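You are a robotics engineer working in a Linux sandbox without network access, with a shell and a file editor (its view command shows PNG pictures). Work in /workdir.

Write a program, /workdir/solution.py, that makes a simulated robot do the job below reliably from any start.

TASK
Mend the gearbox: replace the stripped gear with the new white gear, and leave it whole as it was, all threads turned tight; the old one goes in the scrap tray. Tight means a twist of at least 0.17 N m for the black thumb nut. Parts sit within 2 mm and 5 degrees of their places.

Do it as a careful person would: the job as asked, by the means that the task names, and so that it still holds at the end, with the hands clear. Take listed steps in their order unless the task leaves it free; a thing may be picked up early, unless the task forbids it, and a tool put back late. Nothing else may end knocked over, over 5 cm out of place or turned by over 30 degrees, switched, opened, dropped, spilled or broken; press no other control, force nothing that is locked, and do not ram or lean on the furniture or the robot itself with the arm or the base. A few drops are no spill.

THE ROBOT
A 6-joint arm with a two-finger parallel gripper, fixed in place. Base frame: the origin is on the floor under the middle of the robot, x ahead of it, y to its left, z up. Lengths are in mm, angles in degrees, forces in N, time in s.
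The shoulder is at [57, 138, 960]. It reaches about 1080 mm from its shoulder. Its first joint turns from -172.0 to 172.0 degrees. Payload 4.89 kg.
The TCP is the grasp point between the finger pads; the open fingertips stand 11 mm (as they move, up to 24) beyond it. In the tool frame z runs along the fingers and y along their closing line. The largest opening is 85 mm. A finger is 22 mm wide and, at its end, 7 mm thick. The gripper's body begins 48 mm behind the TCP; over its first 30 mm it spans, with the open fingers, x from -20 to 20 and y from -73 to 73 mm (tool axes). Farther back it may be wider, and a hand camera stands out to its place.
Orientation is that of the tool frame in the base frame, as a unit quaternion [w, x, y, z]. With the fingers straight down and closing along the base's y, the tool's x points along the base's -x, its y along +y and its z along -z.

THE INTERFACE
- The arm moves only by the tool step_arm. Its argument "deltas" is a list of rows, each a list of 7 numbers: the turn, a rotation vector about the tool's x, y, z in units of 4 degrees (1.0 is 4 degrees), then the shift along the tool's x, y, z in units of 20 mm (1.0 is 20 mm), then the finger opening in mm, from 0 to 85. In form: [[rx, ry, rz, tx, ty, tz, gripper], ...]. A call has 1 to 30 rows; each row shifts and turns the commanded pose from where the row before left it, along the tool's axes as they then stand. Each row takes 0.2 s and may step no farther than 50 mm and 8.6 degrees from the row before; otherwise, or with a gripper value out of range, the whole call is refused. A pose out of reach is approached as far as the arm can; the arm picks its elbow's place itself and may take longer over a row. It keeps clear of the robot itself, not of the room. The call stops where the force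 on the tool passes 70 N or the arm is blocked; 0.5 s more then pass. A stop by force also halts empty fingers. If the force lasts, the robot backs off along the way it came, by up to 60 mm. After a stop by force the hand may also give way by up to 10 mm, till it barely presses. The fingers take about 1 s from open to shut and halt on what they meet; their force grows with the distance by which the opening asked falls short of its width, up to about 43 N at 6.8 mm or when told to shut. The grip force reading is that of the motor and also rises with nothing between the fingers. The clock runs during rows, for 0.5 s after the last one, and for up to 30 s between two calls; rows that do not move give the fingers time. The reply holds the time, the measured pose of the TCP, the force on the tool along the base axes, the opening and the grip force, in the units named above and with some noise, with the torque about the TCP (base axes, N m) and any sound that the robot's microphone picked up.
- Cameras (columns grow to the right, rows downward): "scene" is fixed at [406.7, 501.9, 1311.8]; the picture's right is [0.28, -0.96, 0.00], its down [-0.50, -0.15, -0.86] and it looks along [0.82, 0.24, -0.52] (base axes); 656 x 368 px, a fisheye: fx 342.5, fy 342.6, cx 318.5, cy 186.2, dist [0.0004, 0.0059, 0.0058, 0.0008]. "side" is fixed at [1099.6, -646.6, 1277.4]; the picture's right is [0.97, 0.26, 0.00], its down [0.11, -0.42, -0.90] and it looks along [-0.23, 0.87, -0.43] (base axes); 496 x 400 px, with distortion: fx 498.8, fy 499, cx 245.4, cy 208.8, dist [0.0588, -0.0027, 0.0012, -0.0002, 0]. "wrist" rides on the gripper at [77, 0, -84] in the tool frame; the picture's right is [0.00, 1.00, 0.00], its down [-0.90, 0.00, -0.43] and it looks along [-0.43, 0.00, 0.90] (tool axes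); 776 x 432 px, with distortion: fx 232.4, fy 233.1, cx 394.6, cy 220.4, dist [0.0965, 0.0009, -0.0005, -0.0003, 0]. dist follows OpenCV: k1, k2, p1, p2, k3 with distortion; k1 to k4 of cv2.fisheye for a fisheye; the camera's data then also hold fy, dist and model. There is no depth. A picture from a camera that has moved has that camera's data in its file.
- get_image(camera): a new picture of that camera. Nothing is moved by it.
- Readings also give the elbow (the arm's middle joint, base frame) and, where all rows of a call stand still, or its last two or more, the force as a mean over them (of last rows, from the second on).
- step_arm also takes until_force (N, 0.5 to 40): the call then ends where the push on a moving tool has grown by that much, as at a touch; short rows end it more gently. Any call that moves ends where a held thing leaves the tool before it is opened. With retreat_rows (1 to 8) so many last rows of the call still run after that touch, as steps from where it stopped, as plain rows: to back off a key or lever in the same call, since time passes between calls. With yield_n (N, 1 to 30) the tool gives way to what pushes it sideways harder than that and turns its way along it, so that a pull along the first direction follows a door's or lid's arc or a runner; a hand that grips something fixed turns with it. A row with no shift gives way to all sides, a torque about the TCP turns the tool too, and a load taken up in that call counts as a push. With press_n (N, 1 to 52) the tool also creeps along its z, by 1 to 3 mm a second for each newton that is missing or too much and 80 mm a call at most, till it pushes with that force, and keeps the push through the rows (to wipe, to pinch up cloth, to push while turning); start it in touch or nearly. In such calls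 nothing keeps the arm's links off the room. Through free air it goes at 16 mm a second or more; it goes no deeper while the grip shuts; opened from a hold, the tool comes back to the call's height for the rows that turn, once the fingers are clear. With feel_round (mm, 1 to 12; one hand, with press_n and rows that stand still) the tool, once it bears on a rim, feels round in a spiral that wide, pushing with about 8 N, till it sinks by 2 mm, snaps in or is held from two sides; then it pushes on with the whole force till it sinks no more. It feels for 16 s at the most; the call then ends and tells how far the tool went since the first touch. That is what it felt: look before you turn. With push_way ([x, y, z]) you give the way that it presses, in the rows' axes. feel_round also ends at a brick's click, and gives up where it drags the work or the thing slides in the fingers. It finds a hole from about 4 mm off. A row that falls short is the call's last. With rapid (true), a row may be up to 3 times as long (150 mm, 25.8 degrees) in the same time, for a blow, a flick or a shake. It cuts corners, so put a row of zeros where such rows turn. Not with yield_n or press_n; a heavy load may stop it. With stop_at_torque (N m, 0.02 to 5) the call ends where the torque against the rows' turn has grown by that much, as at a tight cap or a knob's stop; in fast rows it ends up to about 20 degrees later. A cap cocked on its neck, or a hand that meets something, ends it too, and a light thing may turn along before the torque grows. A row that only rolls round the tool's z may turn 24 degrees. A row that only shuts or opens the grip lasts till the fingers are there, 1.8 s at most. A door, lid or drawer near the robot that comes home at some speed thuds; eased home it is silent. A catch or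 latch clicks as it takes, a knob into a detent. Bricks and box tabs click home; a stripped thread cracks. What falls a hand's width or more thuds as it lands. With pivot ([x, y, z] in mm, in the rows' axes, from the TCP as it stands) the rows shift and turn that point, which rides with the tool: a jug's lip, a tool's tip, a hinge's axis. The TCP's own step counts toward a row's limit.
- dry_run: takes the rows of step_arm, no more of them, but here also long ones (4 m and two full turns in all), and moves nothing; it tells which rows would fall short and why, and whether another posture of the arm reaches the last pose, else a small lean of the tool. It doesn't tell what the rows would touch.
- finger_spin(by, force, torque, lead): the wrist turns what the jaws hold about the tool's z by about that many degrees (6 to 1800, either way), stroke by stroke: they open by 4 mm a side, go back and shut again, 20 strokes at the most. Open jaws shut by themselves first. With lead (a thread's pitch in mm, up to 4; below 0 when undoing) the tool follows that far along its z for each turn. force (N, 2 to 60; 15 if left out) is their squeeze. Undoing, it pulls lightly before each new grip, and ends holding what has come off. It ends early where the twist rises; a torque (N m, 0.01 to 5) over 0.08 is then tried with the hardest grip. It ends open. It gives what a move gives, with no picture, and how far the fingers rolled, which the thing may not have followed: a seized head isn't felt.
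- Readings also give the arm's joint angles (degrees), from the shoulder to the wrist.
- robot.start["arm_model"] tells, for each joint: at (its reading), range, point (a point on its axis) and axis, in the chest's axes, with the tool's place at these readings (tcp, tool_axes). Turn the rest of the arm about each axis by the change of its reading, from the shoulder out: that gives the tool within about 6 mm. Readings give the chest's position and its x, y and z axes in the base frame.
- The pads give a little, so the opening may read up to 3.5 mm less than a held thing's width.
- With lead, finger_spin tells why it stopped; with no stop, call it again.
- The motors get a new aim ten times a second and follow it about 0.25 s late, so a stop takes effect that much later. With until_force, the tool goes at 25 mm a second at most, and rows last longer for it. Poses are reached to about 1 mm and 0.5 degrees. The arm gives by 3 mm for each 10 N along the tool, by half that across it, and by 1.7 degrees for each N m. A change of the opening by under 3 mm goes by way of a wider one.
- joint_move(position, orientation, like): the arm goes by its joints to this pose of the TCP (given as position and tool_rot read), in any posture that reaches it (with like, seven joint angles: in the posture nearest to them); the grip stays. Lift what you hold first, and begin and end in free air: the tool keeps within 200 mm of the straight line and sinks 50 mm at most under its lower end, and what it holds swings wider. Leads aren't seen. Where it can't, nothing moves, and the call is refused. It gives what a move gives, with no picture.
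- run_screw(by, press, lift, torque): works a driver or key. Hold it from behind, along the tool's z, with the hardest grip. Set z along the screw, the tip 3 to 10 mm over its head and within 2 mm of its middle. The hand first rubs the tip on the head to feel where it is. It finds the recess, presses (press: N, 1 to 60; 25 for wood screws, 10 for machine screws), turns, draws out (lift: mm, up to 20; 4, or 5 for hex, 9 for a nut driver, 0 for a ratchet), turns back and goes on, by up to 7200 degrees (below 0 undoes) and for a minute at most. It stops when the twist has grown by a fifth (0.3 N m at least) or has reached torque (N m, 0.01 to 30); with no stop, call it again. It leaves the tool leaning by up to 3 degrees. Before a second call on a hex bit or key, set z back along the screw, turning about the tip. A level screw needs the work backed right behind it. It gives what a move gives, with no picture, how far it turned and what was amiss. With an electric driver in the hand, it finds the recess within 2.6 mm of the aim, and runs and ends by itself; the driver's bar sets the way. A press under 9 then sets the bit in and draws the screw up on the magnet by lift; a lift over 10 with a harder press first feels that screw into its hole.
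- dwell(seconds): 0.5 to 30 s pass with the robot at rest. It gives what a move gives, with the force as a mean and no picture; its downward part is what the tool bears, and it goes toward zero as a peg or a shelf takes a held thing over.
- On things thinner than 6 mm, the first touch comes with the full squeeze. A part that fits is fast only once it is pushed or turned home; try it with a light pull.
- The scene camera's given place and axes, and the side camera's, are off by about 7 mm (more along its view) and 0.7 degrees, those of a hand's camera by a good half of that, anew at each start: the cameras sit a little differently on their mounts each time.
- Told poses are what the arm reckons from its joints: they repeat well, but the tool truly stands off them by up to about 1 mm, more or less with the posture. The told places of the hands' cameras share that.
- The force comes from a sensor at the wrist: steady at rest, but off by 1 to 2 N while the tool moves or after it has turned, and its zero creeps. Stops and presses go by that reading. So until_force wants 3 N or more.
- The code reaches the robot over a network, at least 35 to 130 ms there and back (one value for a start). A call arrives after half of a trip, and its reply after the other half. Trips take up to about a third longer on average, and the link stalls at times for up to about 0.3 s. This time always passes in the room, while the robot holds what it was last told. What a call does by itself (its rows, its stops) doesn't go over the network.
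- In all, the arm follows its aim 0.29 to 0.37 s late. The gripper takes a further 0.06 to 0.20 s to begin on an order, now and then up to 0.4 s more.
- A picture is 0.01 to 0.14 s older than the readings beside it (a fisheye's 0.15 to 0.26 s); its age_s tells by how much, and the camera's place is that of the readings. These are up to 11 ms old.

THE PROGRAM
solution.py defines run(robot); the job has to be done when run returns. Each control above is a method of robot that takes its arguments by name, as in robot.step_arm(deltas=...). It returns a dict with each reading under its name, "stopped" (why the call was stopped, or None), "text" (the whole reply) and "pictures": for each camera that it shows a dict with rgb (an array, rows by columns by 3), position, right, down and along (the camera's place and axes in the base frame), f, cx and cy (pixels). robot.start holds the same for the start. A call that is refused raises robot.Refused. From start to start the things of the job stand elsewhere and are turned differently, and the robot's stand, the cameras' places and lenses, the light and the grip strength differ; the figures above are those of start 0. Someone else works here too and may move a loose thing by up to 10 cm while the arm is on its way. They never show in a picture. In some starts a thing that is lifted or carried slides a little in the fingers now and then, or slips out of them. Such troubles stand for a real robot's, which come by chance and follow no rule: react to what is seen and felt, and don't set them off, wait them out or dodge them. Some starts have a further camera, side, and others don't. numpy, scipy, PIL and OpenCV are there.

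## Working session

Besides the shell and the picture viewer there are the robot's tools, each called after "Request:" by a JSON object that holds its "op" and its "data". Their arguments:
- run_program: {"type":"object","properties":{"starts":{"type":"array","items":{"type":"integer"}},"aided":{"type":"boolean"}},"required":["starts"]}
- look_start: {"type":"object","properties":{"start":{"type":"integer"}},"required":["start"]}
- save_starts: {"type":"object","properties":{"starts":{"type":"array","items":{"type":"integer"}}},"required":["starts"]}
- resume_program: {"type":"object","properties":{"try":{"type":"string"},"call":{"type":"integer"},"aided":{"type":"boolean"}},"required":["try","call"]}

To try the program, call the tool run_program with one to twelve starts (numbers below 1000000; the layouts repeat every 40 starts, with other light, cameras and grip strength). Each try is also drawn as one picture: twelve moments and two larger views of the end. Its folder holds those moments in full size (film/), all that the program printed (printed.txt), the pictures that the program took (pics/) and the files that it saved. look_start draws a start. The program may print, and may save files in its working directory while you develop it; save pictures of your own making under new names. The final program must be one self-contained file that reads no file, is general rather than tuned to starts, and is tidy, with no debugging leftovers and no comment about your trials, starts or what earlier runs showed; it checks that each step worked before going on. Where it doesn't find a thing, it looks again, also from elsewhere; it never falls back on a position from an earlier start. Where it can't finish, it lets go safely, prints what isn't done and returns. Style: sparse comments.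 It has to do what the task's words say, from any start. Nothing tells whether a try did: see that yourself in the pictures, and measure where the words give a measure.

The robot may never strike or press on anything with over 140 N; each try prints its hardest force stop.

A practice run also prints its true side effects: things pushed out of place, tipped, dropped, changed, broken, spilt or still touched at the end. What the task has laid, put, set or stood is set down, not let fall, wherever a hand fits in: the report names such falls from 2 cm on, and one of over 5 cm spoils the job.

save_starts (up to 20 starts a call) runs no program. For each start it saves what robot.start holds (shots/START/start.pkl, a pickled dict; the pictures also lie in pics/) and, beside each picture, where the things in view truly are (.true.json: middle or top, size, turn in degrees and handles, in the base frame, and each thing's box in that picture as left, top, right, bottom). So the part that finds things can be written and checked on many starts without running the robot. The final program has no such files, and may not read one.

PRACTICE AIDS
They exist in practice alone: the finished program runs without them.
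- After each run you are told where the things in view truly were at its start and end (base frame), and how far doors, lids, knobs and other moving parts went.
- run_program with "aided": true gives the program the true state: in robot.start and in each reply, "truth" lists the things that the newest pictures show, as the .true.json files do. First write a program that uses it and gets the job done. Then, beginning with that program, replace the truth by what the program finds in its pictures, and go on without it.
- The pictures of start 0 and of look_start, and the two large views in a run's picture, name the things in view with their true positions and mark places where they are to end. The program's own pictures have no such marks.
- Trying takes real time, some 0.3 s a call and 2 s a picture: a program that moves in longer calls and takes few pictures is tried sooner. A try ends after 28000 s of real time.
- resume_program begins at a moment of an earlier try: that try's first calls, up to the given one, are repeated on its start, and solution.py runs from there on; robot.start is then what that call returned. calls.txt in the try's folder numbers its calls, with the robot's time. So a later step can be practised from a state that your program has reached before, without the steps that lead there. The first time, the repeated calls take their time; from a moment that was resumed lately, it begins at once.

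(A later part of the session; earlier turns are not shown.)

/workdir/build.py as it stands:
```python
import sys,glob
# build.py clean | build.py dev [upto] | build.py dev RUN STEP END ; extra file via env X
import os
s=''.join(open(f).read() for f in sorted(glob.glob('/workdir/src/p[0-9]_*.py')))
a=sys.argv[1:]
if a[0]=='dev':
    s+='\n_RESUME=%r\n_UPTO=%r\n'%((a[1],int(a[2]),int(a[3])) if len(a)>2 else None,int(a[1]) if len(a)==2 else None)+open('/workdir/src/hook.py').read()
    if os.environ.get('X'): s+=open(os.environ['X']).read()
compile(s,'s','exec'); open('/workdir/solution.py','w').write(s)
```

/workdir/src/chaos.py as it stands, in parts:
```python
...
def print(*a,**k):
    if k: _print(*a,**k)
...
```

View /workdir/v/a.png

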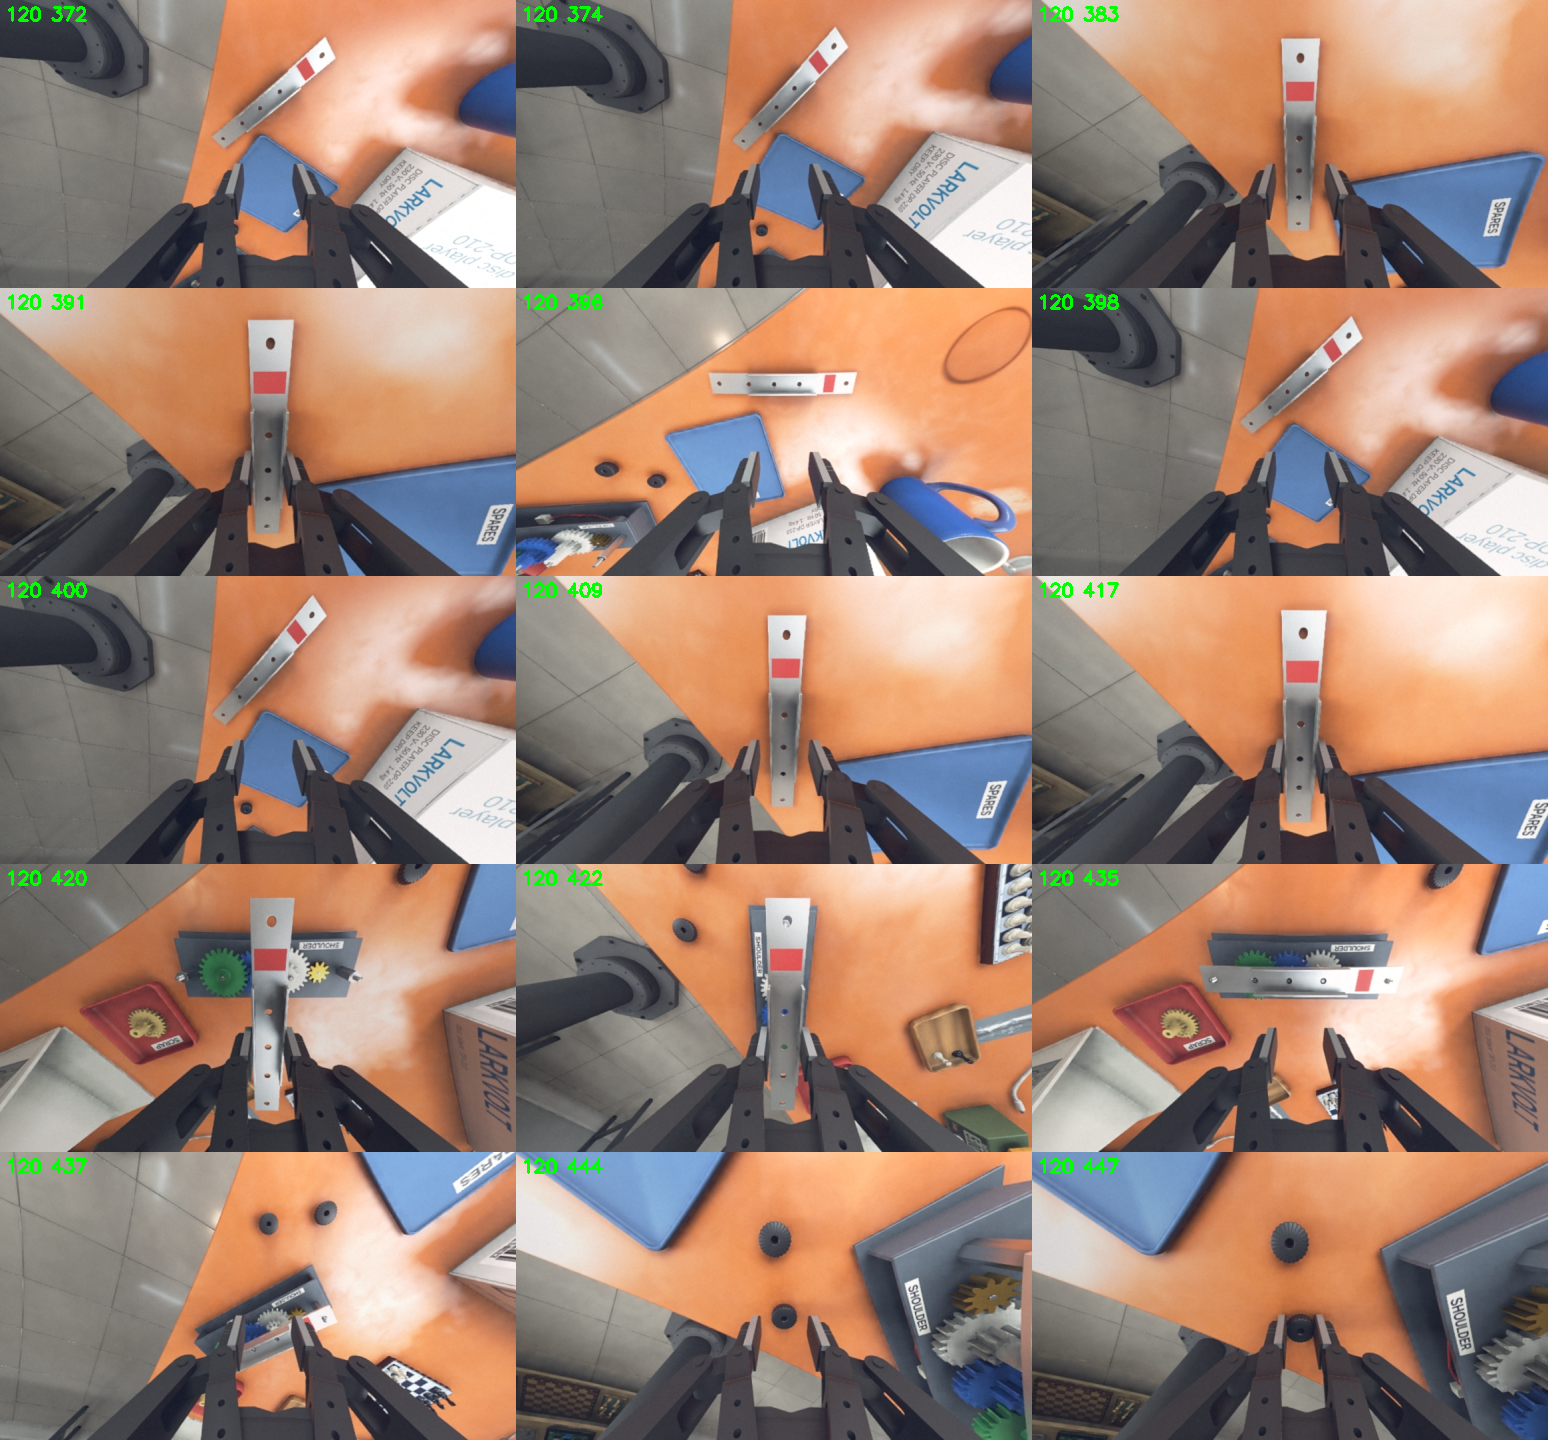

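View /workdir/v/b.png

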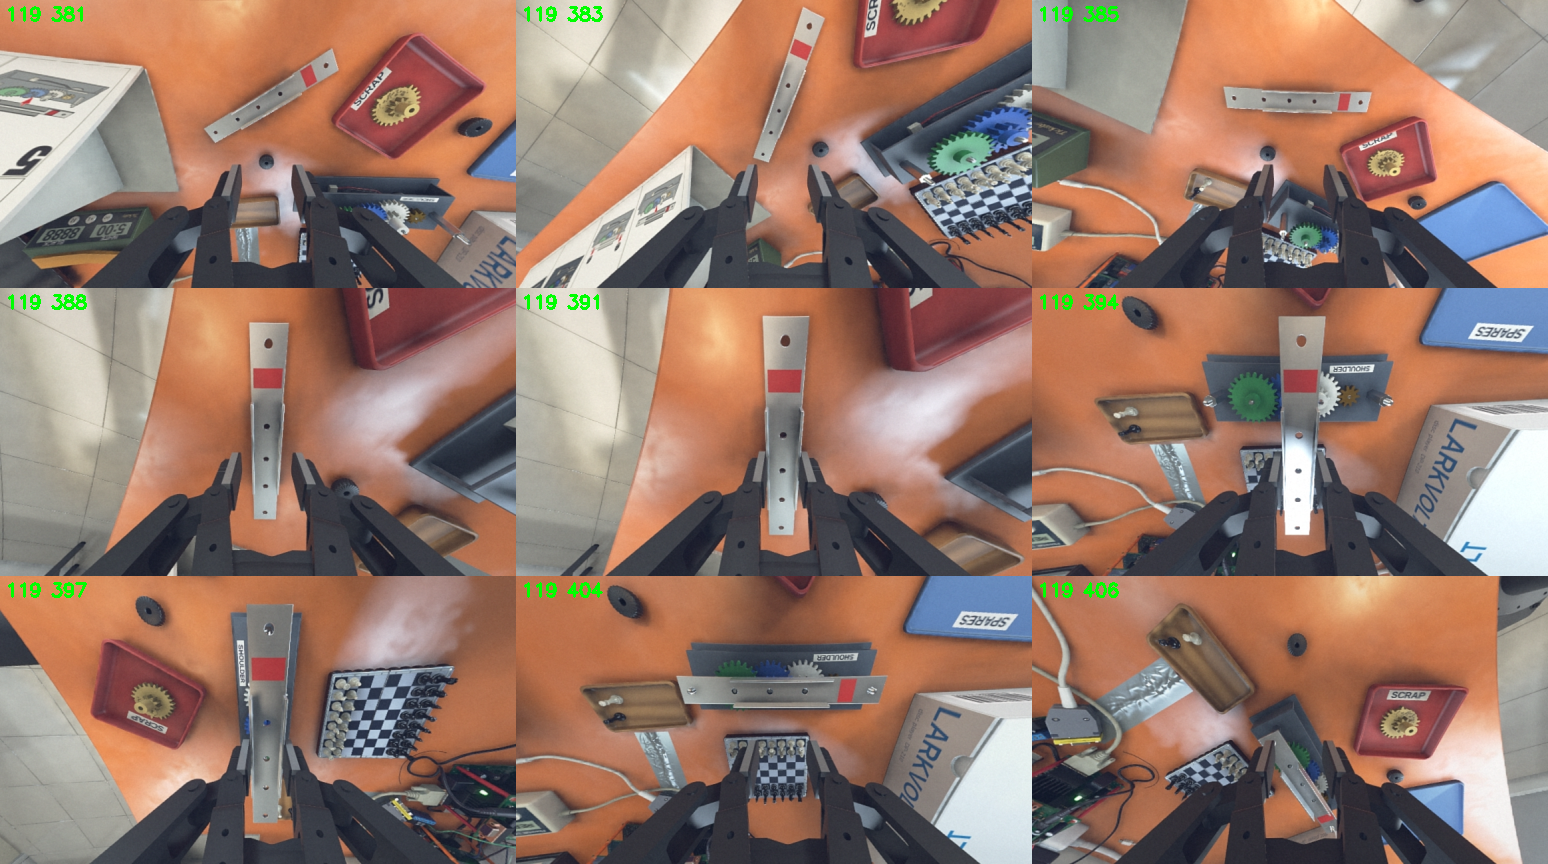

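Request:
{"op": "run_program", "data": {"starts": [10004,20005,30006,40007,50008,60009,70010,80011,90012,100013,200014,300015]}}

```text
start 10004: the program ran to its end; ended at 873 s after 506 calls; force stops 0; side effects: none; picture: runs/048_start10004/film.png
truly, at the start (base frame, mm): gearbox frame middle [670.0, 456.0, 788.0], turned -26.0 degrees; gearbox cover middle [670.0, 456.0, 824.0], turned -26.0 degrees; white gear middle [612.0, 330.0, 764.0], turned 83.0 degrees; blue gear middle [680.0, 451.0, 805.0], turned -26.0 degrees; green gear middle [711.0, 436.0, 809.0], turned -26.0 degrees; black thumb nut middle [594.0, 494.0, 826.0], turned -26.0 degrees; black thumb nut middle [747.0, 419.0, 826.0], turned -26.0 degrees; stripped gear middle [651.0, 468.0, 801.0], turned -26.0 degrees; tray scrap top [792.0, 280.0, 754.0], turned -39.0 degrees
truly, at the end (base frame, mm): gearbox frame middle [670.0, 457.0, 788.0], turned -26.0 degrees; gearbox cover middle [671.0, 457.0, 824.0], turned -26.0 degrees; white gear middle [650.0, 467.0, 801.0], turned -99.0 degrees; blue gear middle [681.0, 452.0, 805.0], turned -25.0 degrees; green gear middle [712.0, 437.0, 809.0], turned -27.0 degrees; black thumb nut middle [594.0, 494.0, 826.0], turned 92.0 degrees; black thumb nut middle [747.0, 420.0, 826.0], turned -10.0 degrees; stripped gear middle [789.0, 280.0, 768.0], turned 75.0 degrees; tray scrap top [792.0, 280.0, 754.0], turned -39.0 degrees; white rook middle [772.0, 565.0, 770.0], turned -16.0 degrees; white knight middle [783.0, 554.0, 770.0], turned 59.0 degrees; white bishop middle [794.0, 544.0, 771.0], turned -16.0 degrees; white queen middle [804.0, 533.0, 772.0], turned -33.0 degrees; white pawn middle [782.0, 577.0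, 768.0], turned -52.0 degrees; white king middle [816.0, 522.0, 773.0], turned -45.0 degrees; white pawn middle [794.0, 566.0, 768.0], turned -46.0 degrees
truly, parts that move: carton lid turns from 0 (shut) to 150 (open) degrees: -0 at the start, -0 to -0 on the way, -0 at the end

start 20005: the program ran to its end; ended at 893 s after 498 calls; force stops 0; side effects: none; picture: runs/048_start20005/film.png
truly, at the start (base frame, mm): gearbox frame middle [740.0, 361.0, 788.0], turned -66.0 degrees; gearbox cover middle [740.0, 361.0, 824.0], turned -66.0 degrees; white gear middle [760.0, 530.0, 764.0], turned -85.0 degrees; blue gear middle [745.0, 350.0, 805.0], turned -66.0 degrees; green gear middle [758.0, 319.0, 809.0], turned -66.0 degrees; black thumb nut middle [706.0, 438.0, 826.0], turned -66.0 degrees; black thumb nut middle [774.0, 283.0, 826.0], turned -66.0 degrees; stripped gear middle [733.0, 383.0, 801.0], turned -66.0 degrees; tray scrap top [920.0, 263.0, 754.0], turned -32.0 degrees; spares tray middle [608.0, 587.0, 754.0], turned -32.0 degrees
truly, at the end (base frame, mm): gearbox frame middle [740.0, 361.0, 788.0], turned -66.0 degrees; gearbox cover middle [740.0, 360.0, 824.0], turned -67.0 degrees; white gear middle [730.0, 382.0, 801.0], turned -172.0 degrees; blue gear middle [744.0, 350.0, 805.0], turned -68.0 degrees; green gear middle [758.0, 319.0, 809.0], turned 8.0 degrees; black thumb nut middle [706.0, 439.0, 826.0], turned 116.0 degrees; black thumb nut middle [773.0, 283.0, 826.0], turned 98.0 degrees; stripped gear middle [917.0, 260.0, 768.0], turned 75.0 degrees; tray scrap top [920.0, 263.0, 754.0], turned -32.0 degrees; scrap tray middle [920.0, 263.0, 760.0], turned -32.0 degrees; white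 queen middle [946.0, 533.0, 772.0], turned -33.0 degrees; white knight middle [924.0, 554.0, 770.0], turned 59.0 degrees; white bishop middle [935.0, 544.0, 771.0], turned -16.0 degrees; white king middle [957.0, 522.0, 773.0], turned -45.0 degrees; white rook middle [914.0, 565.0, 770.0], turned -16.0 degrees; white bishop middle [968.0, 511.0, 771.0], turned -19.0 degrees
truly, parts that move: carton lid turns from 0 (shut) to 150 (open) degrees: -0 at the start, -0 to -0 on the way, -0 at the end

start 30006: the program ran to its end; ended at 893 s after 503 calls; force stops 0; side effects: none; picture: runs/048_start30006/film.png
truly, at the start (base frame, mm): gearbox frame middle [689.0, 399.0, 788.0], turned -101.0 degrees; gearbox cover middle [689.0, 399.0, 824.0], turned -101.0 degrees; white gear middle [548.0, 594.0, 768.0], turned 126.0 degrees; blue gear middle [686.0, 388.0, 805.0], turned -101.0 degrees; green gear middle [680.0, 354.0, 809.0], turned -101.0 degrees; black thumb nut middle [705.0, 482.0, 826.0], turned -101.0 degrees; black thumb nut middle [672.0, 316.0, 826.0], turned -101.0 degrees; stripped gear middle [695.0, 421.0, 801.0], turned -101.0 degrees; tray scrap top [806.0, 252.0, 754.0], turned 19.0 degrees
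truly, at the end (base frame, mm): gearbox frame middle [688.0, 400.0, 788.0], turned -101.0 degrees; gearbox cover middle [689.0, 400.0, 824.0], turned -102.0 degrees; white gear middle [693.0, 423.0, 801.0], turned 80.0 degrees; blue gear middle [686.0, 389.0, 805.0], turned -101.0 degrees; green gear middle [680.0, 355.0, 809.0], turned -101.0 degrees; black thumb nut middle [705.0, 483.0, 826.0], turned 50.0 degrees; black thumb nut middle [672.0, 316.0, 826.0], turned 171.0 degrees; stripped gear middle [804.0, 251.0, 768.0], turned 90.0 degrees; tray scrap top [806.0, 252.0, 754.0], turned 19.0 degrees; scrap tray middle [806.0, 252.0, 760.0], turned 19.0 degrees; white queen middle [875.0, 533.0, 772.0], turned -33.0 degrees; white knight middle [853.0, 554.0, 770.0], turned 59.0 degrees; white king middle [886.0, 522.0, 773.0], turned -45.0 degrees; white bishop middle [865.0, 544.0, 771.0], turned -16.0 degrees; white rook middle [843.0, 565.0, 770.0], turned -16.0 degrees; white knight middle [908.0, 500.0, 770.0], turned 49.0 degrees
truly, parts that move: carton lid turns from 0 (shut) to 150 (open) degrees: -0 at the start, -0 to -0 on the way, -0 at the end

start 40007: the program ran to its end; ended at 897 s after 512 calls; force stops 0; side effects: none; picture: runs/048_start40007/film.png
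truly, at the start (base frame, mm): gearbox frame middle [730.0, 503.0, 788.0], turned -46.0 degrees; gearbox cover middle [730.0, 503.0, 824.0], turned -46.0 degrees; white gear middle [555.0, 659.0, 768.0], turned 139.0 degrees; blue gear middle [738.0, 495.0, 805.0], turned -46.0 degrees; green gear middle [762.0, 470.0, 809.0], turned -46.0 degrees; black thumb nut middle [671.0, 564.0, 826.0], turned -46.0 degrees; black thumb nut middle [789.0, 442.0, 826.0], turned -46.0 degrees; stripped gear middle [715.0, 521.0, 801.0], turned -46.0 degrees; tray scrap top [894.0, 364.0, 754.0], turned -15.0 degrees; spares tray middle [597.0, 670.0, 754.0], turned -51.0 degrees
truly, at the end (base frame, mm): gearbox frame middle [730.0, 503.0, 788.0], turned -47.0 degrees; gearbox cover middle [730.0, 503.0, 824.0], turned -47.0 degrees; white gear middle [714.0, 520.0, 801.0], turned 133.0 degrees; blue gear middle [738.0, 495.0, 805.0], turned -17.0 degrees; green gear middle [761.0, 470.0, 809.0], turned -74.0 degrees; black thumb nut middle [671.0, 565.0, 826.0], turned 94.0 degrees; black thumb nut middle [788.0, 441.0, 826.0], turned -31.0 degrees; stripped gear middle [883.0, 362.0, 768.0], turned 120.0 degrees; tray scrap top [894.0, 364.0, 754.0], turned -15.0 degrees; white knight middle [889.0, 660.0, 770.0], turned 59.0 degrees; white rook middle [878.0, 671.0, 770.0], turned -16.0 degrees; white bishop middle [900.0, 650.0, 771.0], turned -16.0 degrees; white queen middle [911.0, 639.0, 772.0], turned -33.0 degrees; white king middle [922.0, 628.0, 773.0], turned -45.0 degrees; white bishop middle [933.0, 617.0, 771.0], turned -19.0 degrees; white knight middle [944.0, 606.0, 770.0], turned 49.0 degrees
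truly, parts that move: carton lid turns from 0 (shut) to 150 (open) degrees: -0 at the start, -0 to -0 on the way, -0 at the end; clock lever turns from -4 (shut) to 4 (open) degrees: 3.5 at the start, 3.5 to 3.5 on the way, 3.5 at the end; clock start and pause key slides from 0 (shut) to 2 (open) mm: -0 at the start, -0 to -0 on the way, -0 at the end

start 50008: the program ran to its end; ended at 946 s after 544 calls; force stops 0; side effects: none; picture: runs/048_start50008/film.png
truly, at the start (base frame, mm): gearbox frame middle [740.0, 540.0, 788.0], turned -51.0 degrees; gearbox cover middle [740.0, 540.0, 824.0], turned -51.0 degrees; white gear middle [512.0, 767.0, 768.0], turned -117.0 degrees; blue gear middle [747.0, 531.0, 805.0], turned -51.0 degrees; green gear middle [768.0, 504.0, 809.0], turned -51.0 degrees; black thumb nut middle [686.0, 606.0, 826.0], turned -51.0 degrees; black thumb nut middle [793.0, 474.0, 826.0], turned -51.0 degrees; stripped gear middle [727.0, 559.0, 801.0], turned -51.0 degrees; tray scrap top [819.0, 353.0, 754.0], turned -40.0 degrees; scrap tray middle [819.0, 353.0, 760.0], turned -40.0 degrees
truly, at the end (base frame, mm): gearbox frame middle [739.0, 540.0, 788.0], turned -51.0 degrees; gearbox cover middle [739.0, 540.0, 824.0], turned -51.0 degrees; white gear middle [725.0, 558.0, 801.0], turned 130.0 degrees; blue gear middle [747.0, 531.0, 805.0], turned -52.0 degrees; green gear middle [768.0, 505.0, 809.0], turned -35.0 degrees; black thumb nut middle [686.0, 606.0, 826.0], turned 94.0 degrees; black thumb nut middle [793.0, 474.0, 826.0], turned 55.0 degrees; stripped gear middle [819.0, 354.0, 768.0], turned -15.0 degrees; tray scrap top [819.0, 353.0, 754.0], turned -40.0 degrees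; white queen middle [875.0, 675.0, 772.0], turned -33.0 degrees; white king middle [886.0, 663.0, 773.0], turned -45.0 degrees; white bishop middle [865.0, 686.0, 771.0], turned -16.0 degrees; white knight middle [853.0, 696.0, 770.0], turned 59.0 degrees; white bishop middle [897.0, 652.0, 771.0], turned -19.0 degrees; white knight middle [908.0, 642.0, 770.0], turned 49.0 degrees; white rook middle [843.0, 707.0, 770.0], turned -16.0 degrees
truly, parts that move: clock lever turns from -4 (shut) to 4 (open) degrees: 3.5 at the start, 3.5 to 3.5 on the way, 3.5 at the end; clock reset key slides from 0 (shut) to 2 (open) mm: -0 at the start, -0 to -0 on the way, -0 at the end; carton lid turns from 0 (shut) to 150 (open) degrees: -0 at the start, -0 to -0 on the way, -0 at the end

start 60009: the program ran to its end; ended at 851 s after 512 calls; force stops 0; side effects: none; picture: runs/048_start60009/film.png
truly, at the start (base frame, mm): gearbox frame middle [627.0, 447.0, 788.0], turned -43.0 degrees; gearbox cover middle [627.0, 447.0, 824.0], turned -43.0 degrees; white gear middle [422.0, 681.0, 768.0], turned -146.0 degrees; blue gear middle [635.0, 439.0, 805.0], turned -43.0 degrees; green gear middle [660.0, 416.0, 809.0], turned -43.0 degrees; black thumb nut middle [565.0, 505.0, 826.0], turned -43.0 degrees; black thumb nut middle [689.0, 389.0, 826.0], turned -43.0 degrees; stripped gear middle [611.0, 464.0, 801.0], turned -43.0 degrees; tray scrap top [697.0, 242.0, 754.0], turned -42.0 degrees
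truly, at the end (base frame, mm): gearbox frame middle [627.0, 447.0, 788.0], turned -43.0 degrees; gearbox cover middle [628.0, 447.0, 824.0], turned -43.0 degrees; white gear middle [611.0, 463.0, 801.0], turned 136.0 degrees; blue gear middle [636.0, 439.0, 805.0], turned -44.0 degrees; green gear middle [661.0, 415.0, 809.0], turned -43.0 degrees; black thumb nut middle [566.0, 505.0, 826.0], turned 99.0 degrees; black thumb nut middle [689.0, 388.0, 826.0], turned 70.0 degrees; stripped gear middle [699.0, 245.0, 768.0], turned -29.0 degrees; tray scrap top [697.0, 242.0, 754.0], turned -42.0 degrees; white queen middle [769.0, 569.0, 772.0], turned -33.0 degrees; white knight middle [747.0, 589.0, 770.0], turned 59.0 degrees; white bishop middle [759.0, 579.0, 771.0], turned -16.0 degrees; white rook middle [737.0, 601.0, 770.0], turned -16.0 degrees; white king middle [780.0, 557.0, 773.0], turned -45.0 degrees; white bishop middle [791.0, 546.0, 771.0], turned -19.0 degrees; white knight middle [802.0, 535.0, 770.0], turned 49.0 degrees
truly, parts that move: carton lid turns from 0 (shut) to 150 (open) degrees: -0 at the start, -0 to -0 on the way, -0 at the end; clock start and pause key slides from 0 (shut) to 2 (open) mm: -0 at the start, -0 to -0 on the way, -0 at the end; clock lever turns from -4 (shut) to 4 (open) degrees: 3.5 at the start, 3.5 to 3.5 on the way, 3.5 at the end

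start 70010: the program ran to its end; ended at 870 s after 510 calls; force stops 0; side effects: none; picture: runs/048_start70010/film.png
truly, at the start (base frame, mm): gearbox frame middle [717.0, 414.0, 788.0], turned -5.0 degrees; gearbox cover middle [717.0, 414.0, 824.0], turned -5.0 degrees; white gear middle [496.0, 557.0, 768.0], turned -93.0 degrees; blue gear middle [728.0, 413.0, 805.0], turned -5.0 degrees; green gear middle [762.0, 410.0, 809.0], turned -5.0 degrees; black thumb nut middle [632.0, 422.0, 826.0], turned -5.0 degrees; black thumb nut middle [801.0, 406.0, 826.0], turned -5.0 degrees; stripped gear middle [694.0, 418.0, 801.0], turned -5.0 degrees; tray scrap top [825.0, 213.0, 754.0], turned -47.0 degrees
truly, at the end (base frame, mm): gearbox frame middle [717.0, 414.0, 788.0], turned -5.0 degrees; gearbox cover middle [717.0, 414.0, 824.0], turned -5.0 degrees; white gear middle [694.0, 417.0, 801.0], turned 69.0 degrees; blue gear middle [728.0, 413.0, 805.0], turned -7.0 degrees; green gear middle [762.0, 410.0, 809.0], turned -34.0 degrees; black thumb nut middle [632.0, 422.0, 826.0], turned 156.0 degrees; black thumb nut middle [801.0, 406.0, 826.0], turned 106.0 degrees; stripped gear middle [826.0, 215.0, 768.0], turned -15.0 degrees; tray scrap top [825.0, 213.0, 754.0], turned -47.0 degrees; white rook middle [843.0, 565.0, 770.0], turned -16.0 degrees; white knight middle [853.0, 554.0, 770.0], turned 59.0 degrees; white bishop middle [865.0, 544.0, 771.0], turned -16.0 degrees; white queen middle [875.0, 533.0, 772.0], turned -33.0 degrees; white king middle [886.0, 522.0, 773.0], turned -45.0 degrees; white pawn middle [853.0, 577.0, 768.0], turned -52.0 degrees; white pawn middle [865.0, 566.0, 768.0], turned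 -46.0 degrees
truly, parts that move: carton lid turns from 0 (shut) to 150 (open) degrees: -0 at the start, -0 to -0 on the way, -0 at the end

start 80011: the program ran to its end; ended at 889 s after 497 calls; force stops 0; side effects: none; picture: runs/048_start80011/film.png
truly, at the start (base frame, mm): gearbox frame middle [749.0, 362.0, 788.0], turned -31.0 degrees; gearbox cover middle [749.0, 362.0, 824.0], turned -31.0 degrees; white gear middle [541.0, 498.0, 768.0], turned -158.0 degrees; blue gear middle [759.0, 356.0, 805.0], turned -31.0 degrees; green gear middle [788.0, 338.0, 809.0], turned -31.0 degrees; black thumb nut middle [676.0, 405.0, 826.0], turned -31.0 degrees; black thumb nut middle [822.0, 318.0, 826.0], turned -31.0 degrees; stripped gear middle [730.0, 375.0, 801.0], turned -31.0 degrees; tray scrap top [837.0, 164.0, 754.0], turned -51.0 degrees
truly, at the end (base frame, mm): gearbox frame middle [749.0, 362.0, 788.0], turned -31.0 degrees; gearbox cover middle [749.0, 362.0, 824.0], turned -31.0 degrees; white gear middle [729.0, 374.0, 801.0], turned 149.0 degrees; blue gear middle [759.0, 356.0, 805.0], turned -31.0 degrees; green gear middle [788.0, 338.0, 809.0], turned -31.0 degrees; black thumb nut middle [676.0, 406.0, 826.0], turned 87.0 degrees; black thumb nut middle [822.0, 317.0, 826.0], turned -9.0 degrees; stripped gear middle [838.0, 167.0, 768.0], turned -9.0 degrees; tray scrap top [837.0, 164.0, 754.0], turned -51.0 degrees; white knight middle [853.0, 484.0, 770.0], turned 59.0 degrees; white rook middle [843.0, 495.0, 770.0], turned -16.0 degrees; white bishop middle [864.0, 474.0, 771.0], turned -16.0 degrees; white queen middle [875.0, 463.0, 772.0], turned -33.0 degrees; white king middle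 [886.0, 451.0, 773.0], turned -45.0 degrees; white bishop middle [897.0, 441.0, 771.0], turned -19.0 degrees; white pawn middle [865.0, 496.0, 768.0], turned -46.0 degrees
truly, parts that move: carton lid turns from 0 (shut) to 150 (open) degrees: -0 at the start, -0 to -0 on the way, -0 at the end

start 90012: the program ran to its end; ended at 1043 s after 641 calls; force stops 0; side effects: none; picture: runs/048_start90012/film.png
truly, at the start (base frame, mm): gearbox frame middle [591.0, 456.0, 788.0], turned -70.0 degrees; gearbox cover middle [591.0, 456.0, 824.0], turned -70.0 degrees; white gear middle [485.0, 607.0, 768.0], turned 125.0 degrees; blue gear middle [595.0, 446.0, 805.0], turned -70.0 degrees; green gear middle [607.0, 413.0, 809.0], turned -70.0 degrees; black thumb nut middle [562.0, 536.0, 826.0], turned -70.0 degrees; black thumb nut middle [621.0, 376.0, 826.0], turned -70.0 degrees; stripped gear middle [585.0, 479.0, 801.0], turned -70.0 degrees; tray scrap top [738.0, 270.0, 754.0], turned 48.0 degrees; spares tray middle [443.0, 624.0, 754.0], turned -54.0 degrees
truly, at the end (base frame, mm): gearbox frame middle [590.0, 455.0, 788.0], turned -70.0 degrees; gearbox cover middle [590.0, 455.0, 824.0], turned -70.0 degrees; white gear middle [583.0, 477.0, 801.0], turned -25.0 degrees; blue gear middle [595.0, 445.0, 805.0], turned 106.0 degrees; green gear middle [606.0, 413.0, 809.0], turned -52.0 degrees; black thumb nut middle [561.0, 535.0, 826.0], turned 83.0 degrees; black thumb nut middle [619.0, 375.0, 826.0], turned -104.0 degrees; stripped gear middle [737.0, 271.0, 768.0], turned 15.0 degrees; tray scrap top [738.0, 270.0, 754.0], turned 48.0 degrees; white knight middle [747.0, 589.0, 770.0], turned 59.0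 degrees; white rook middle [737.0, 601.0, 770.0], turned -16.0 degrees; white bishop middle [759.0, 579.0, 771.0], turned -16.0 degrees; white queen middle [769.0, 569.0, 772.0], turned -33.0 degrees; white king middle [780.0, 557.0, 773.0], turned -45.0 degrees; white bishop middle [791.0, 546.0, 771.0], turned -19.0 degrees; white knight middle [802.0, 535.0, 770.0], turned 49.0 degrees
truly, parts that move: carton lid turns from 0 (shut) to 150 (open) degrees: -0 at the start, -0 to -0 on the way, -0 at the end; clock start and pause key slides from 0 (shut) to 2 (open) mm: -0 at the start, -0 to -0 on the way, -0 at the end; clock lever turns from -4 (shut) to 4 (open) degrees: 3.5 at the start, 3.5 to 3.5 on the way, 3.5 at the end

start 100013: the program ran to its end; ended at 899 s after 523 calls; force stops 0; side effects: none; picture: runs/048_start100013/film.png
truly, at the start (base frame, mm): gearbox frame middle [661.0, 419.0, 788.0], turned -53.0 degrees; gearbox cover middle [661.0, 419.0, 824.0], turned -53.0 degrees; white gear middle [460.0, 661.0, 768.0], turned -96.0 degrees; blue gear middle [667.0, 410.0, 805.0], turned -53.0 degrees; green gear middle [688.0, 383.0, 809.0], turned -53.0 degrees; black thumb nut middle [610.0, 487.0, 826.0], turned -53.0 degrees; black thumb nut middle [712.0, 351.0, 826.0], turned -53.0 degrees; stripped gear middle [648.0, 439.0, 801.0], turned -53.0 degrees; tray scrap top [798.0, 256.0, 754.0], turned -50.0 degrees
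truly, at the end (base frame, mm): gearbox frame middle [660.0, 419.0, 788.0], turned -53.0 degrees; gearbox cover middle [661.0, 418.0, 824.0], turned -53.0 degrees; white gear middle [646.0, 437.0, 801.0], turned -53.0 degrees; blue gear middle [667.0, 410.0, 805.0], turned 21.0 degrees; green gear middle [688.0, 382.0, 809.0], turned -100.0 degrees; black thumb nut middle [609.0, 487.0, 826.0], turned 70.0 degrees; black thumb nut middle [712.0, 351.0, 826.0], turned -76.0 degrees; stripped gear middle [796.0, 257.0, 768.0], turned 0.0 degrees; tray scrap top [798.0, 256.0, 754.0], turned -50.0 degrees; white knight middle [818.0, 589.0, 770.0], turned 59.0 degrees; white queen middle [840.0, 569.0, 772.0], turned -33.0 degrees; white bishop middle [829.0, 579.0, 771.0], turned -16.0 degrees; white rook middle [808.0, 601.0, 770.0], turned -16.0 degrees; white king middle [851.0, 557.0, 773.0], turned -45.0 degrees; white bishop middle [862.0, 546.0, 771.0], turned -19.0 degrees; white knight middle [873.0, 535.0, 770.0], turned 49.0 degrees
truly, parts that move: carton lid turns from 0 (shut) to 150 (open) degrees: -0 at the start, -0 to -0 on the way, -0 at the end

start 200014: the program ran to its end; ended at 957 s after 564 calls; force stops 0; side effects: none; picture: runs/048_start200014/film.png
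truly, at the start (base frame, mm): gearbox frame middle [751.0, 505.0, 788.0], turned -39.0 degrees; gearbox cover middle [751.0, 505.0, 824.0], turned -39.0 degrees; white gear middle [612.0, 455.0, 764.0], turned 128.0 degrees; blue gear middle [759.0, 498.0, 805.0], turned -39.0 degrees; green gear middle [786.0, 476.0, 809.0], turned -39.0 degrees; black thumb nut middle [685.0, 558.0, 826.0], turned -39.0 degrees; black thumb nut middle [816.0, 451.0, 826.0], turned -39.0 degrees; stripped gear middle [734.0, 521.0, 801.0], turned -39.0 degrees; tray scrap top [822.0, 285.0, 754.0], turned -46.0 degrees; scrap tray middle [822.0, 285.0, 760.0], turned -46.0 degrees
truly, at the end (base frame, mm): gearbox frame middle [751.0, 506.0, 788.0], turned -40.0 degrees; gearbox cover middle [751.0, 506.0, 824.0], turned -40.0 degrees; white gear middle [733.0, 520.0, 801.0], turned 170.0 degrees; blue gear middle [760.0, 499.0, 805.0], turned -37.0 degrees; green gear middle [786.0, 477.0, 809.0], turned -41.0 degrees; black thumb nut middle [686.0, 560.0, 826.0], turned 98.0 degrees; black thumb nut middle [817.0, 451.0, 826.0], turned -46.0 degrees; stripped gear middle [823.0, 287.0, 768.0], turned -14.0 degrees; tray scrap top [822.0, 285.0, 754.0], turned -46.0 degrees; white knight middle [853.0, 625.0, 770.0], turned 59.0 degrees; white rook middle [843.0, 636.0, 770.0], turned -16.0 degrees; white queen middle [875.0, 604.0, 772.0], turned -33.0 degrees; white bishop middle [864.0, 615.0, 771.0], turned -16.0 degrees; white king middle [886.0, 593.0, 773.0], turned -45.0 degrees; white bishop middle [897.0, 582.0, 771.0], turned -19.0 degrees; white pawn middle [865.0, 637.0, 768.0], turned -46.0 degrees
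truly, parts that move: carton lid turns from 0 (shut) to 150 (open) degrees: -0 at the start, -0 to -0 on the way, -0 at the end

start 300015: the program ran to its end; ended at 892 s after 503 calls; force stops 0; side effects: none; picture: runs/048_start300015/film.png
truly, at the start (base frame, mm): gearbox frame middle [712.0, 549.0, 788.0], turned -24.0 degrees; gearbox cover middle [712.0, 549.0, 824.0], turned -24.0 degrees; white gear middle [492.0, 665.0, 768.0], turned 89.0 degrees; blue gear middle [722.0, 545.0, 805.0], turned -24.0 degrees; green gear middle [753.0, 531.0, 809.0], turned -24.0 degrees; black thumb nut middle [634.0, 583.0, 826.0], turned -24.0 degrees; black thumb nut middle [789.0, 515.0, 826.0], turned -24.0 degrees; stripped gear middle [691.0, 560.0, 801.0], turned -24.0 degrees; tray scrap top [728.0, 283.0, 754.0], turned -41.0 degrees
truly, at the end (base frame, mm): gearbox frame middle [712.0, 550.0, 788.0], turned -24.0 degrees; gearbox cover middle [712.0, 550.0, 824.0], turned -24.0 degrees; white gear middle [691.0, 559.0, 801.0], turned 155.0 degrees; blue gear middle [722.0, 545.0, 805.0], turned -24.0 degrees; green gear middle [753.0, 531.0, 809.0], turned -114.0 degrees; black thumb nut middle [634.0, 584.0, 826.0], turned 95.0 degrees; black thumb nut middle [789.0, 515.0, 826.0], turned 93.0 degrees; stripped gear middle [727.0, 282.0, 768.0], turned 120.0 degrees; tray scrap top [728.0, 283.0, 754.0], turned -41.0 degrees; white rook middle [772.0, 636.0, 770.0], turned -16.0 degrees; white knight middle [782.0, 625.0, 770.0], turned 59.0 degrees; white bishop middle [794.0, 615.0, 771.0], turned -16.0 degrees; white queen middle [804.0, 604.0, 772.0], turned -33.0 degrees; white pawn middle [782.0, 648.0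, 768.0], turned -52.0 degrees; white pawn middle [794.0, 637.0, 768.0], turned -46.0 degrees; white king middle [815.0, 593.0, 773.0], turned -45.0 degrees
truly, parts that move: carton lid turns from 0 (shut) to 150 (open) degrees: -0 at the start, -0 to -0 on the way, -0 at the end; clock start and pause key slides from 0 (shut) to 2 (open) mm: -0 at the start, -0 to -0 on the way, -0 at the end; clock lever turns from -4 (shut) to 4 (open) degrees: 3.5 at the start, 3.5 to 3.5 on the way, 3.5 at the end; far chessboard half turns from 180 (shut) to 0 (open) degrees: -0 at the start, -0 to -0 on the way, -0 at the end
```

```bash
cd /workdir; for d in runs/048_start*; do echo -n "${d#*start} pics=$(grep -c get_image $d/calls.txt) printed=$(wc -c < $d/printed.txt) : "; awk '{ if ($4=="get_image"){printf "%d ", n; n=0} else n++ }' $d/calls.txt | cut -d' ' -f13-; done
```

```text
100013 pics=65 printed=0 : 2 1 52 1 52 1 16 1 16 1 16 1 11 6 1 7 4 2 1 12 1 7 6 2 1 12 1 7 7 2 1 11 1 5 7 2 1 11 1 2 7 2 1 61 1 7 2 2 1 65 1 1 1 
10004 pics=65 printed=0 : 2 1 51 1 53 1 16 1 13 1 16 1 11 6 1 7 7 2 1 8 1 2 7 2 1 12 1 7 2 2 1 7 1 7 5 2 1 7 1 7 7 2 1 66 1 7 2 2 1 59 1 1 1 
200014 pics=79 printed=0 : 2 1 49 1 55 1 16 1 16 1 11 1 11 6 1 7 7 2 1 12 1 3 7 2 1 12 1 7 3 2 1 11 1 7 7 2 1 6 1 1 7 7 2 1 6 1 1 2 7 2 1 11 1 5 2 2 1 59 1 3 2 2 1 62 1 1 1 
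20005 pics=65 printed=0 : 2 1 51 1 54 1 16 1 12 1 11 1 11 6 1 3 5 2 1 12 1 7 7 2 1 12 1 2 3 2 1 11 1 7 3 2 1 11 1 4 2 2 1 60 1 7 2 2 1 65 1 1 1 
300015 pics=68 printed=0 : 2 1 55 1 53 1 12 1 16 1 12 1 10 6 1 6 2 2 1 8 1 7 4 2 1 12 1 3 3 1 7 7 2 1 6 1 7 7 2 1 11 1 2 2 2 1 61 1 4 2 2 1 60 1 1 1 
30006 pics=65 printed=0 : 2 1 55 1 50 1 11 1 16 1 16 1 11 6 1 7 5 2 1 11 1 7 6 2 1 8 1 6 2 2 1 8 1 7 7 2 1 11 1 3 2 2 1 60 1 7 6 2 1 60 1 1 1 
40007 pics=65 printed=0 : 2 1 53 1 57 1 16 1 12 1 16 1 6 6 1 7 7 2 1 12 1 7 5 2 1 12 1 3 2 2 1 11 1 4 7 2 1 11 1 7 2 2 1 62 1 7 4 2 1 62 1 1 1 
50008 pics=71 printed=0 : 2 1 56 1 53 1 16 1 16 1 11 1 7 6 1 4 2 2 1 7 1 7 3 1 3 7 7 2 2 2 1 9 1 5 7 2 1 18 1 7 4 2 1 11 1 7 7 2 1 63 1 7 7 2 1 62 1 1 1 
60009 pics=65 printed=0 : 2 1 56 1 56 1 13 1 16 1 16 1 11 6 1 3 2 2 1 12 1 2 2 2 1 8 1 4 2 2 1 11 1 7 7 2 1 11 1 7 7 2 1 64 1 4 7 2 1 64 1 1 1 
70010 pics=68 printed=0 : 2 1 52 1 55 1 11 1 11 1 13 1 8 6 1 6 3 1 3 2 2 1 8 1 7 7 2 1 9 1 7 7 2 1 7 1 7 2 2 1 8 1 5 2 2 1 64 1 7 7 2 1 68 1 1 1 
80011 pics=65 printed=0 : 2 1 55 1 55 1 16 1 16 1 16 1 6 6 1 6 2 2 1 12 1 4 7 2 1 7 1 7 7 2 1 8 1 7 7 2 1 9 1 2 2 2 1 62 1 4 2 2 1 58 1 1 1 
90012 pics=65 printed=0 : 2 1 51 1 54 1 16 1 12 1 16 1 11 6 1 7 4 2 1 8 1 7 7 2 1 12 1 2 2 2 1 6 1 7 7 2 1 7 1 7 3 2 1 106 1 7 7 2 1 154 1 1 1 
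```

```bash
cd /workdir && python - <<'E'
L=[l.split() for l in open('runs/048_start90012/calls.txt') if l[0].isdigit()]
t=[float(l[1]) for l in L]; idx=[i for i,l in enumerate(L) if l[3]=='get_image']
for a,b in zip(idx,idx[1:]):
    if b-a>100: print(a,' '.join('%.1f'%(t[i]-t[i-1]) for i in range(a+1,b)))
E
python build.py dev
```

```text
348 1.6 1.7 3.8 1.8 1.9 2.2 1.0 3.7 1.8 1.8 1.7 1.2 4.1 1.5 1.8 2.2 2.2 1.3 4.0 1.4 1.7 1.8 2.2 1.3 4.0 1.4 1.7 2.2 1.2 1.2 1.5 1.0 1.0 0.9 1.0 0.9 1.0 1.0 1.0 0.9 1.0 1.0 0.9 1.0 1.0 1.0 0.9 1.0 1.0 1.0 0.9 1.2 3.6 1.6 1.7 1.8 1.8 1.2 4.0 1.4 1.9 2.3 1.2 1.2 1.5 1.0 1.0 1.0 0.9 1.0 0.9 1.0 1.0 0.9 1.0 1.0 0.9 1.0 1.0 0.9 1.0 1.0 1.1 1.0 0.9 1.2 3.6 1.3 1.8 2.0 1.4 1.2 1.3 1.0 1.1 0.9 1.0 1.0 1.0 0.9 1.0 0.9 1.0 2.2 1.2 2.4
478 1.6 1.8 3.8 1.8 2.1 1.2 1.2 1.1 1.2 1.2 2.2 1.0 3.8 1.7 1.8 1.8 1.7 2.3 3.9 1.4 1.8 2.4 1.2 1.2 1.3 1.0 0.9 1.0 1.0 0.9 1.0 0.9 1.0 1.0 0.9 1.0 1.0 0.9 1.0 1.0 1.0 0.9 1.0 1.0 0.9 1.3 3.7 1.4 1.8 2.3 1.3 1.2 1.6 0.9 1.0 1.0 0.9 1.0 1.0 0.9 1.0 1.0 0.9 1.0 1.0 0.9 1.0 1.0 0.9 1.0 1.0 0.9 1.0 1.2 3.5 1.6 1.8 1.9 1.3 1.2 1.7 0.9 1.0 1.0 0.9 1.0 1.0 0.9 1.0 0.9 1.0 1.0 1.0 1.0 0.9 1.0 0.9 1.0 1.0 1.0 1.0 1.1 3.6 1.5 1.8 2.2 2.1 1.2 4.0 1.5 1.8 1.8 1.8 1.8 4.0 1.7 1.8 2.1 1.4 1.2 1.3 1.0 0.9 1.0 1.0 0.9 1.0 1.2 0.9 1.0 1.0 0.9 1.0 1.0 1.0 1.0 1.0 1.0 1.0 1.0 0.9 1.4 3.6 1.5 1.1 1.1 1.2 1.4 0.9 1.0 1.0 1.4 1.1 3.0
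```

Request:
{"op": "run_program", "data": {"starts": [90012], "aided": true}}

```text
start 90012: the program ran to its end; ended at 960 s after 544 calls; force stops 0; side effects: none; picture: runs/049_start90012/film.png
truly, at the start (base frame, mm): gearbox frame middle [591.0, 456.0, 788.0], turned -70.0 degrees; gearbox cover middle [591.0, 456.0, 824.0], turned -70.0 degrees; white gear middle [485.0, 607.0, 768.0], turned 125.0 degrees; blue gear middle [595.0, 446.0, 805.0], turned -70.0 degrees; green gear middle [607.0, 413.0, 809.0], turned -70.0 degrees; black thumb nut middle [562.0, 536.0, 826.0], turned -70.0 degrees; black thumb nut middle [621.0, 376.0, 826.0], turned -70.0 degrees; stripped gear middle [585.0, 479.0, 801.0], turned -70.0 degrees; tray scrap top [738.0, 270.0, 754.0], turned 48.0 degrees; spares tray middle [443.0, 624.0, 754.0], turned -54.0 degrees
truly, at the end (base frame, mm): gearbox frame middle [591.0, 456.0, 788.0], turned -70.0 degrees; gearbox cover middle [591.0, 455.0, 824.0], turned -70.0 degrees; white gear middle [583.0, 477.0, 801.0], turned -25.0 degrees; blue gear middle [595.0, 445.0, 805.0], turned -73.0 degrees; green gear middle [607.0, 413.0, 809.0], turned 172.0 degrees; black thumb nut middle [562.0, 535.0, 826.0], turned 41.0 degrees; black thumb nut middle [620.0, 376.0, 826.0], turned -95.0 degrees; stripped gear middle [737.0, 271.0, 768.0], turned 16.0 degrees; tray scrap top [738.0, 270.0, 754.0], turned 48.0 degrees; white knight middle [747.0, 589.0, 770.0], turned 59.0 degrees; white rook middle [737.0, 601.0, 770.0], turned -16.0 degrees; white bishop middle [759.0, 579.0, 771.0], turned -16.0 degrees; white queen middle [769.0, 569.0, 772.0], turned -33.0 degrees; white king middle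 [780.0, 557.0, 773.0], turned -45.0 degrees; white bishop middle [791.0, 546.0, 771.0], turned -19.0 degrees; white knight middle [802.0, 535.0, 770.0], turned 49.0 degrees
truly, parts that move: carton lid turns from 0 (shut) to 150 (open) degrees: -0 at the start, -0 to -0 on the way, -0 at the end; clock start and pause key slides from 0 (shut) to 2 (open) mm: -0 at the start, -0 to -0 on the way, -0 at the end; clock lever turns from -4 (shut) to 4 (open) degrees: 3.5 at the start, 3.5 to 3.5 on the way, 3.5 at the end
284 Lost @pick_up:1178 (green gear)
end 544 959.5
```

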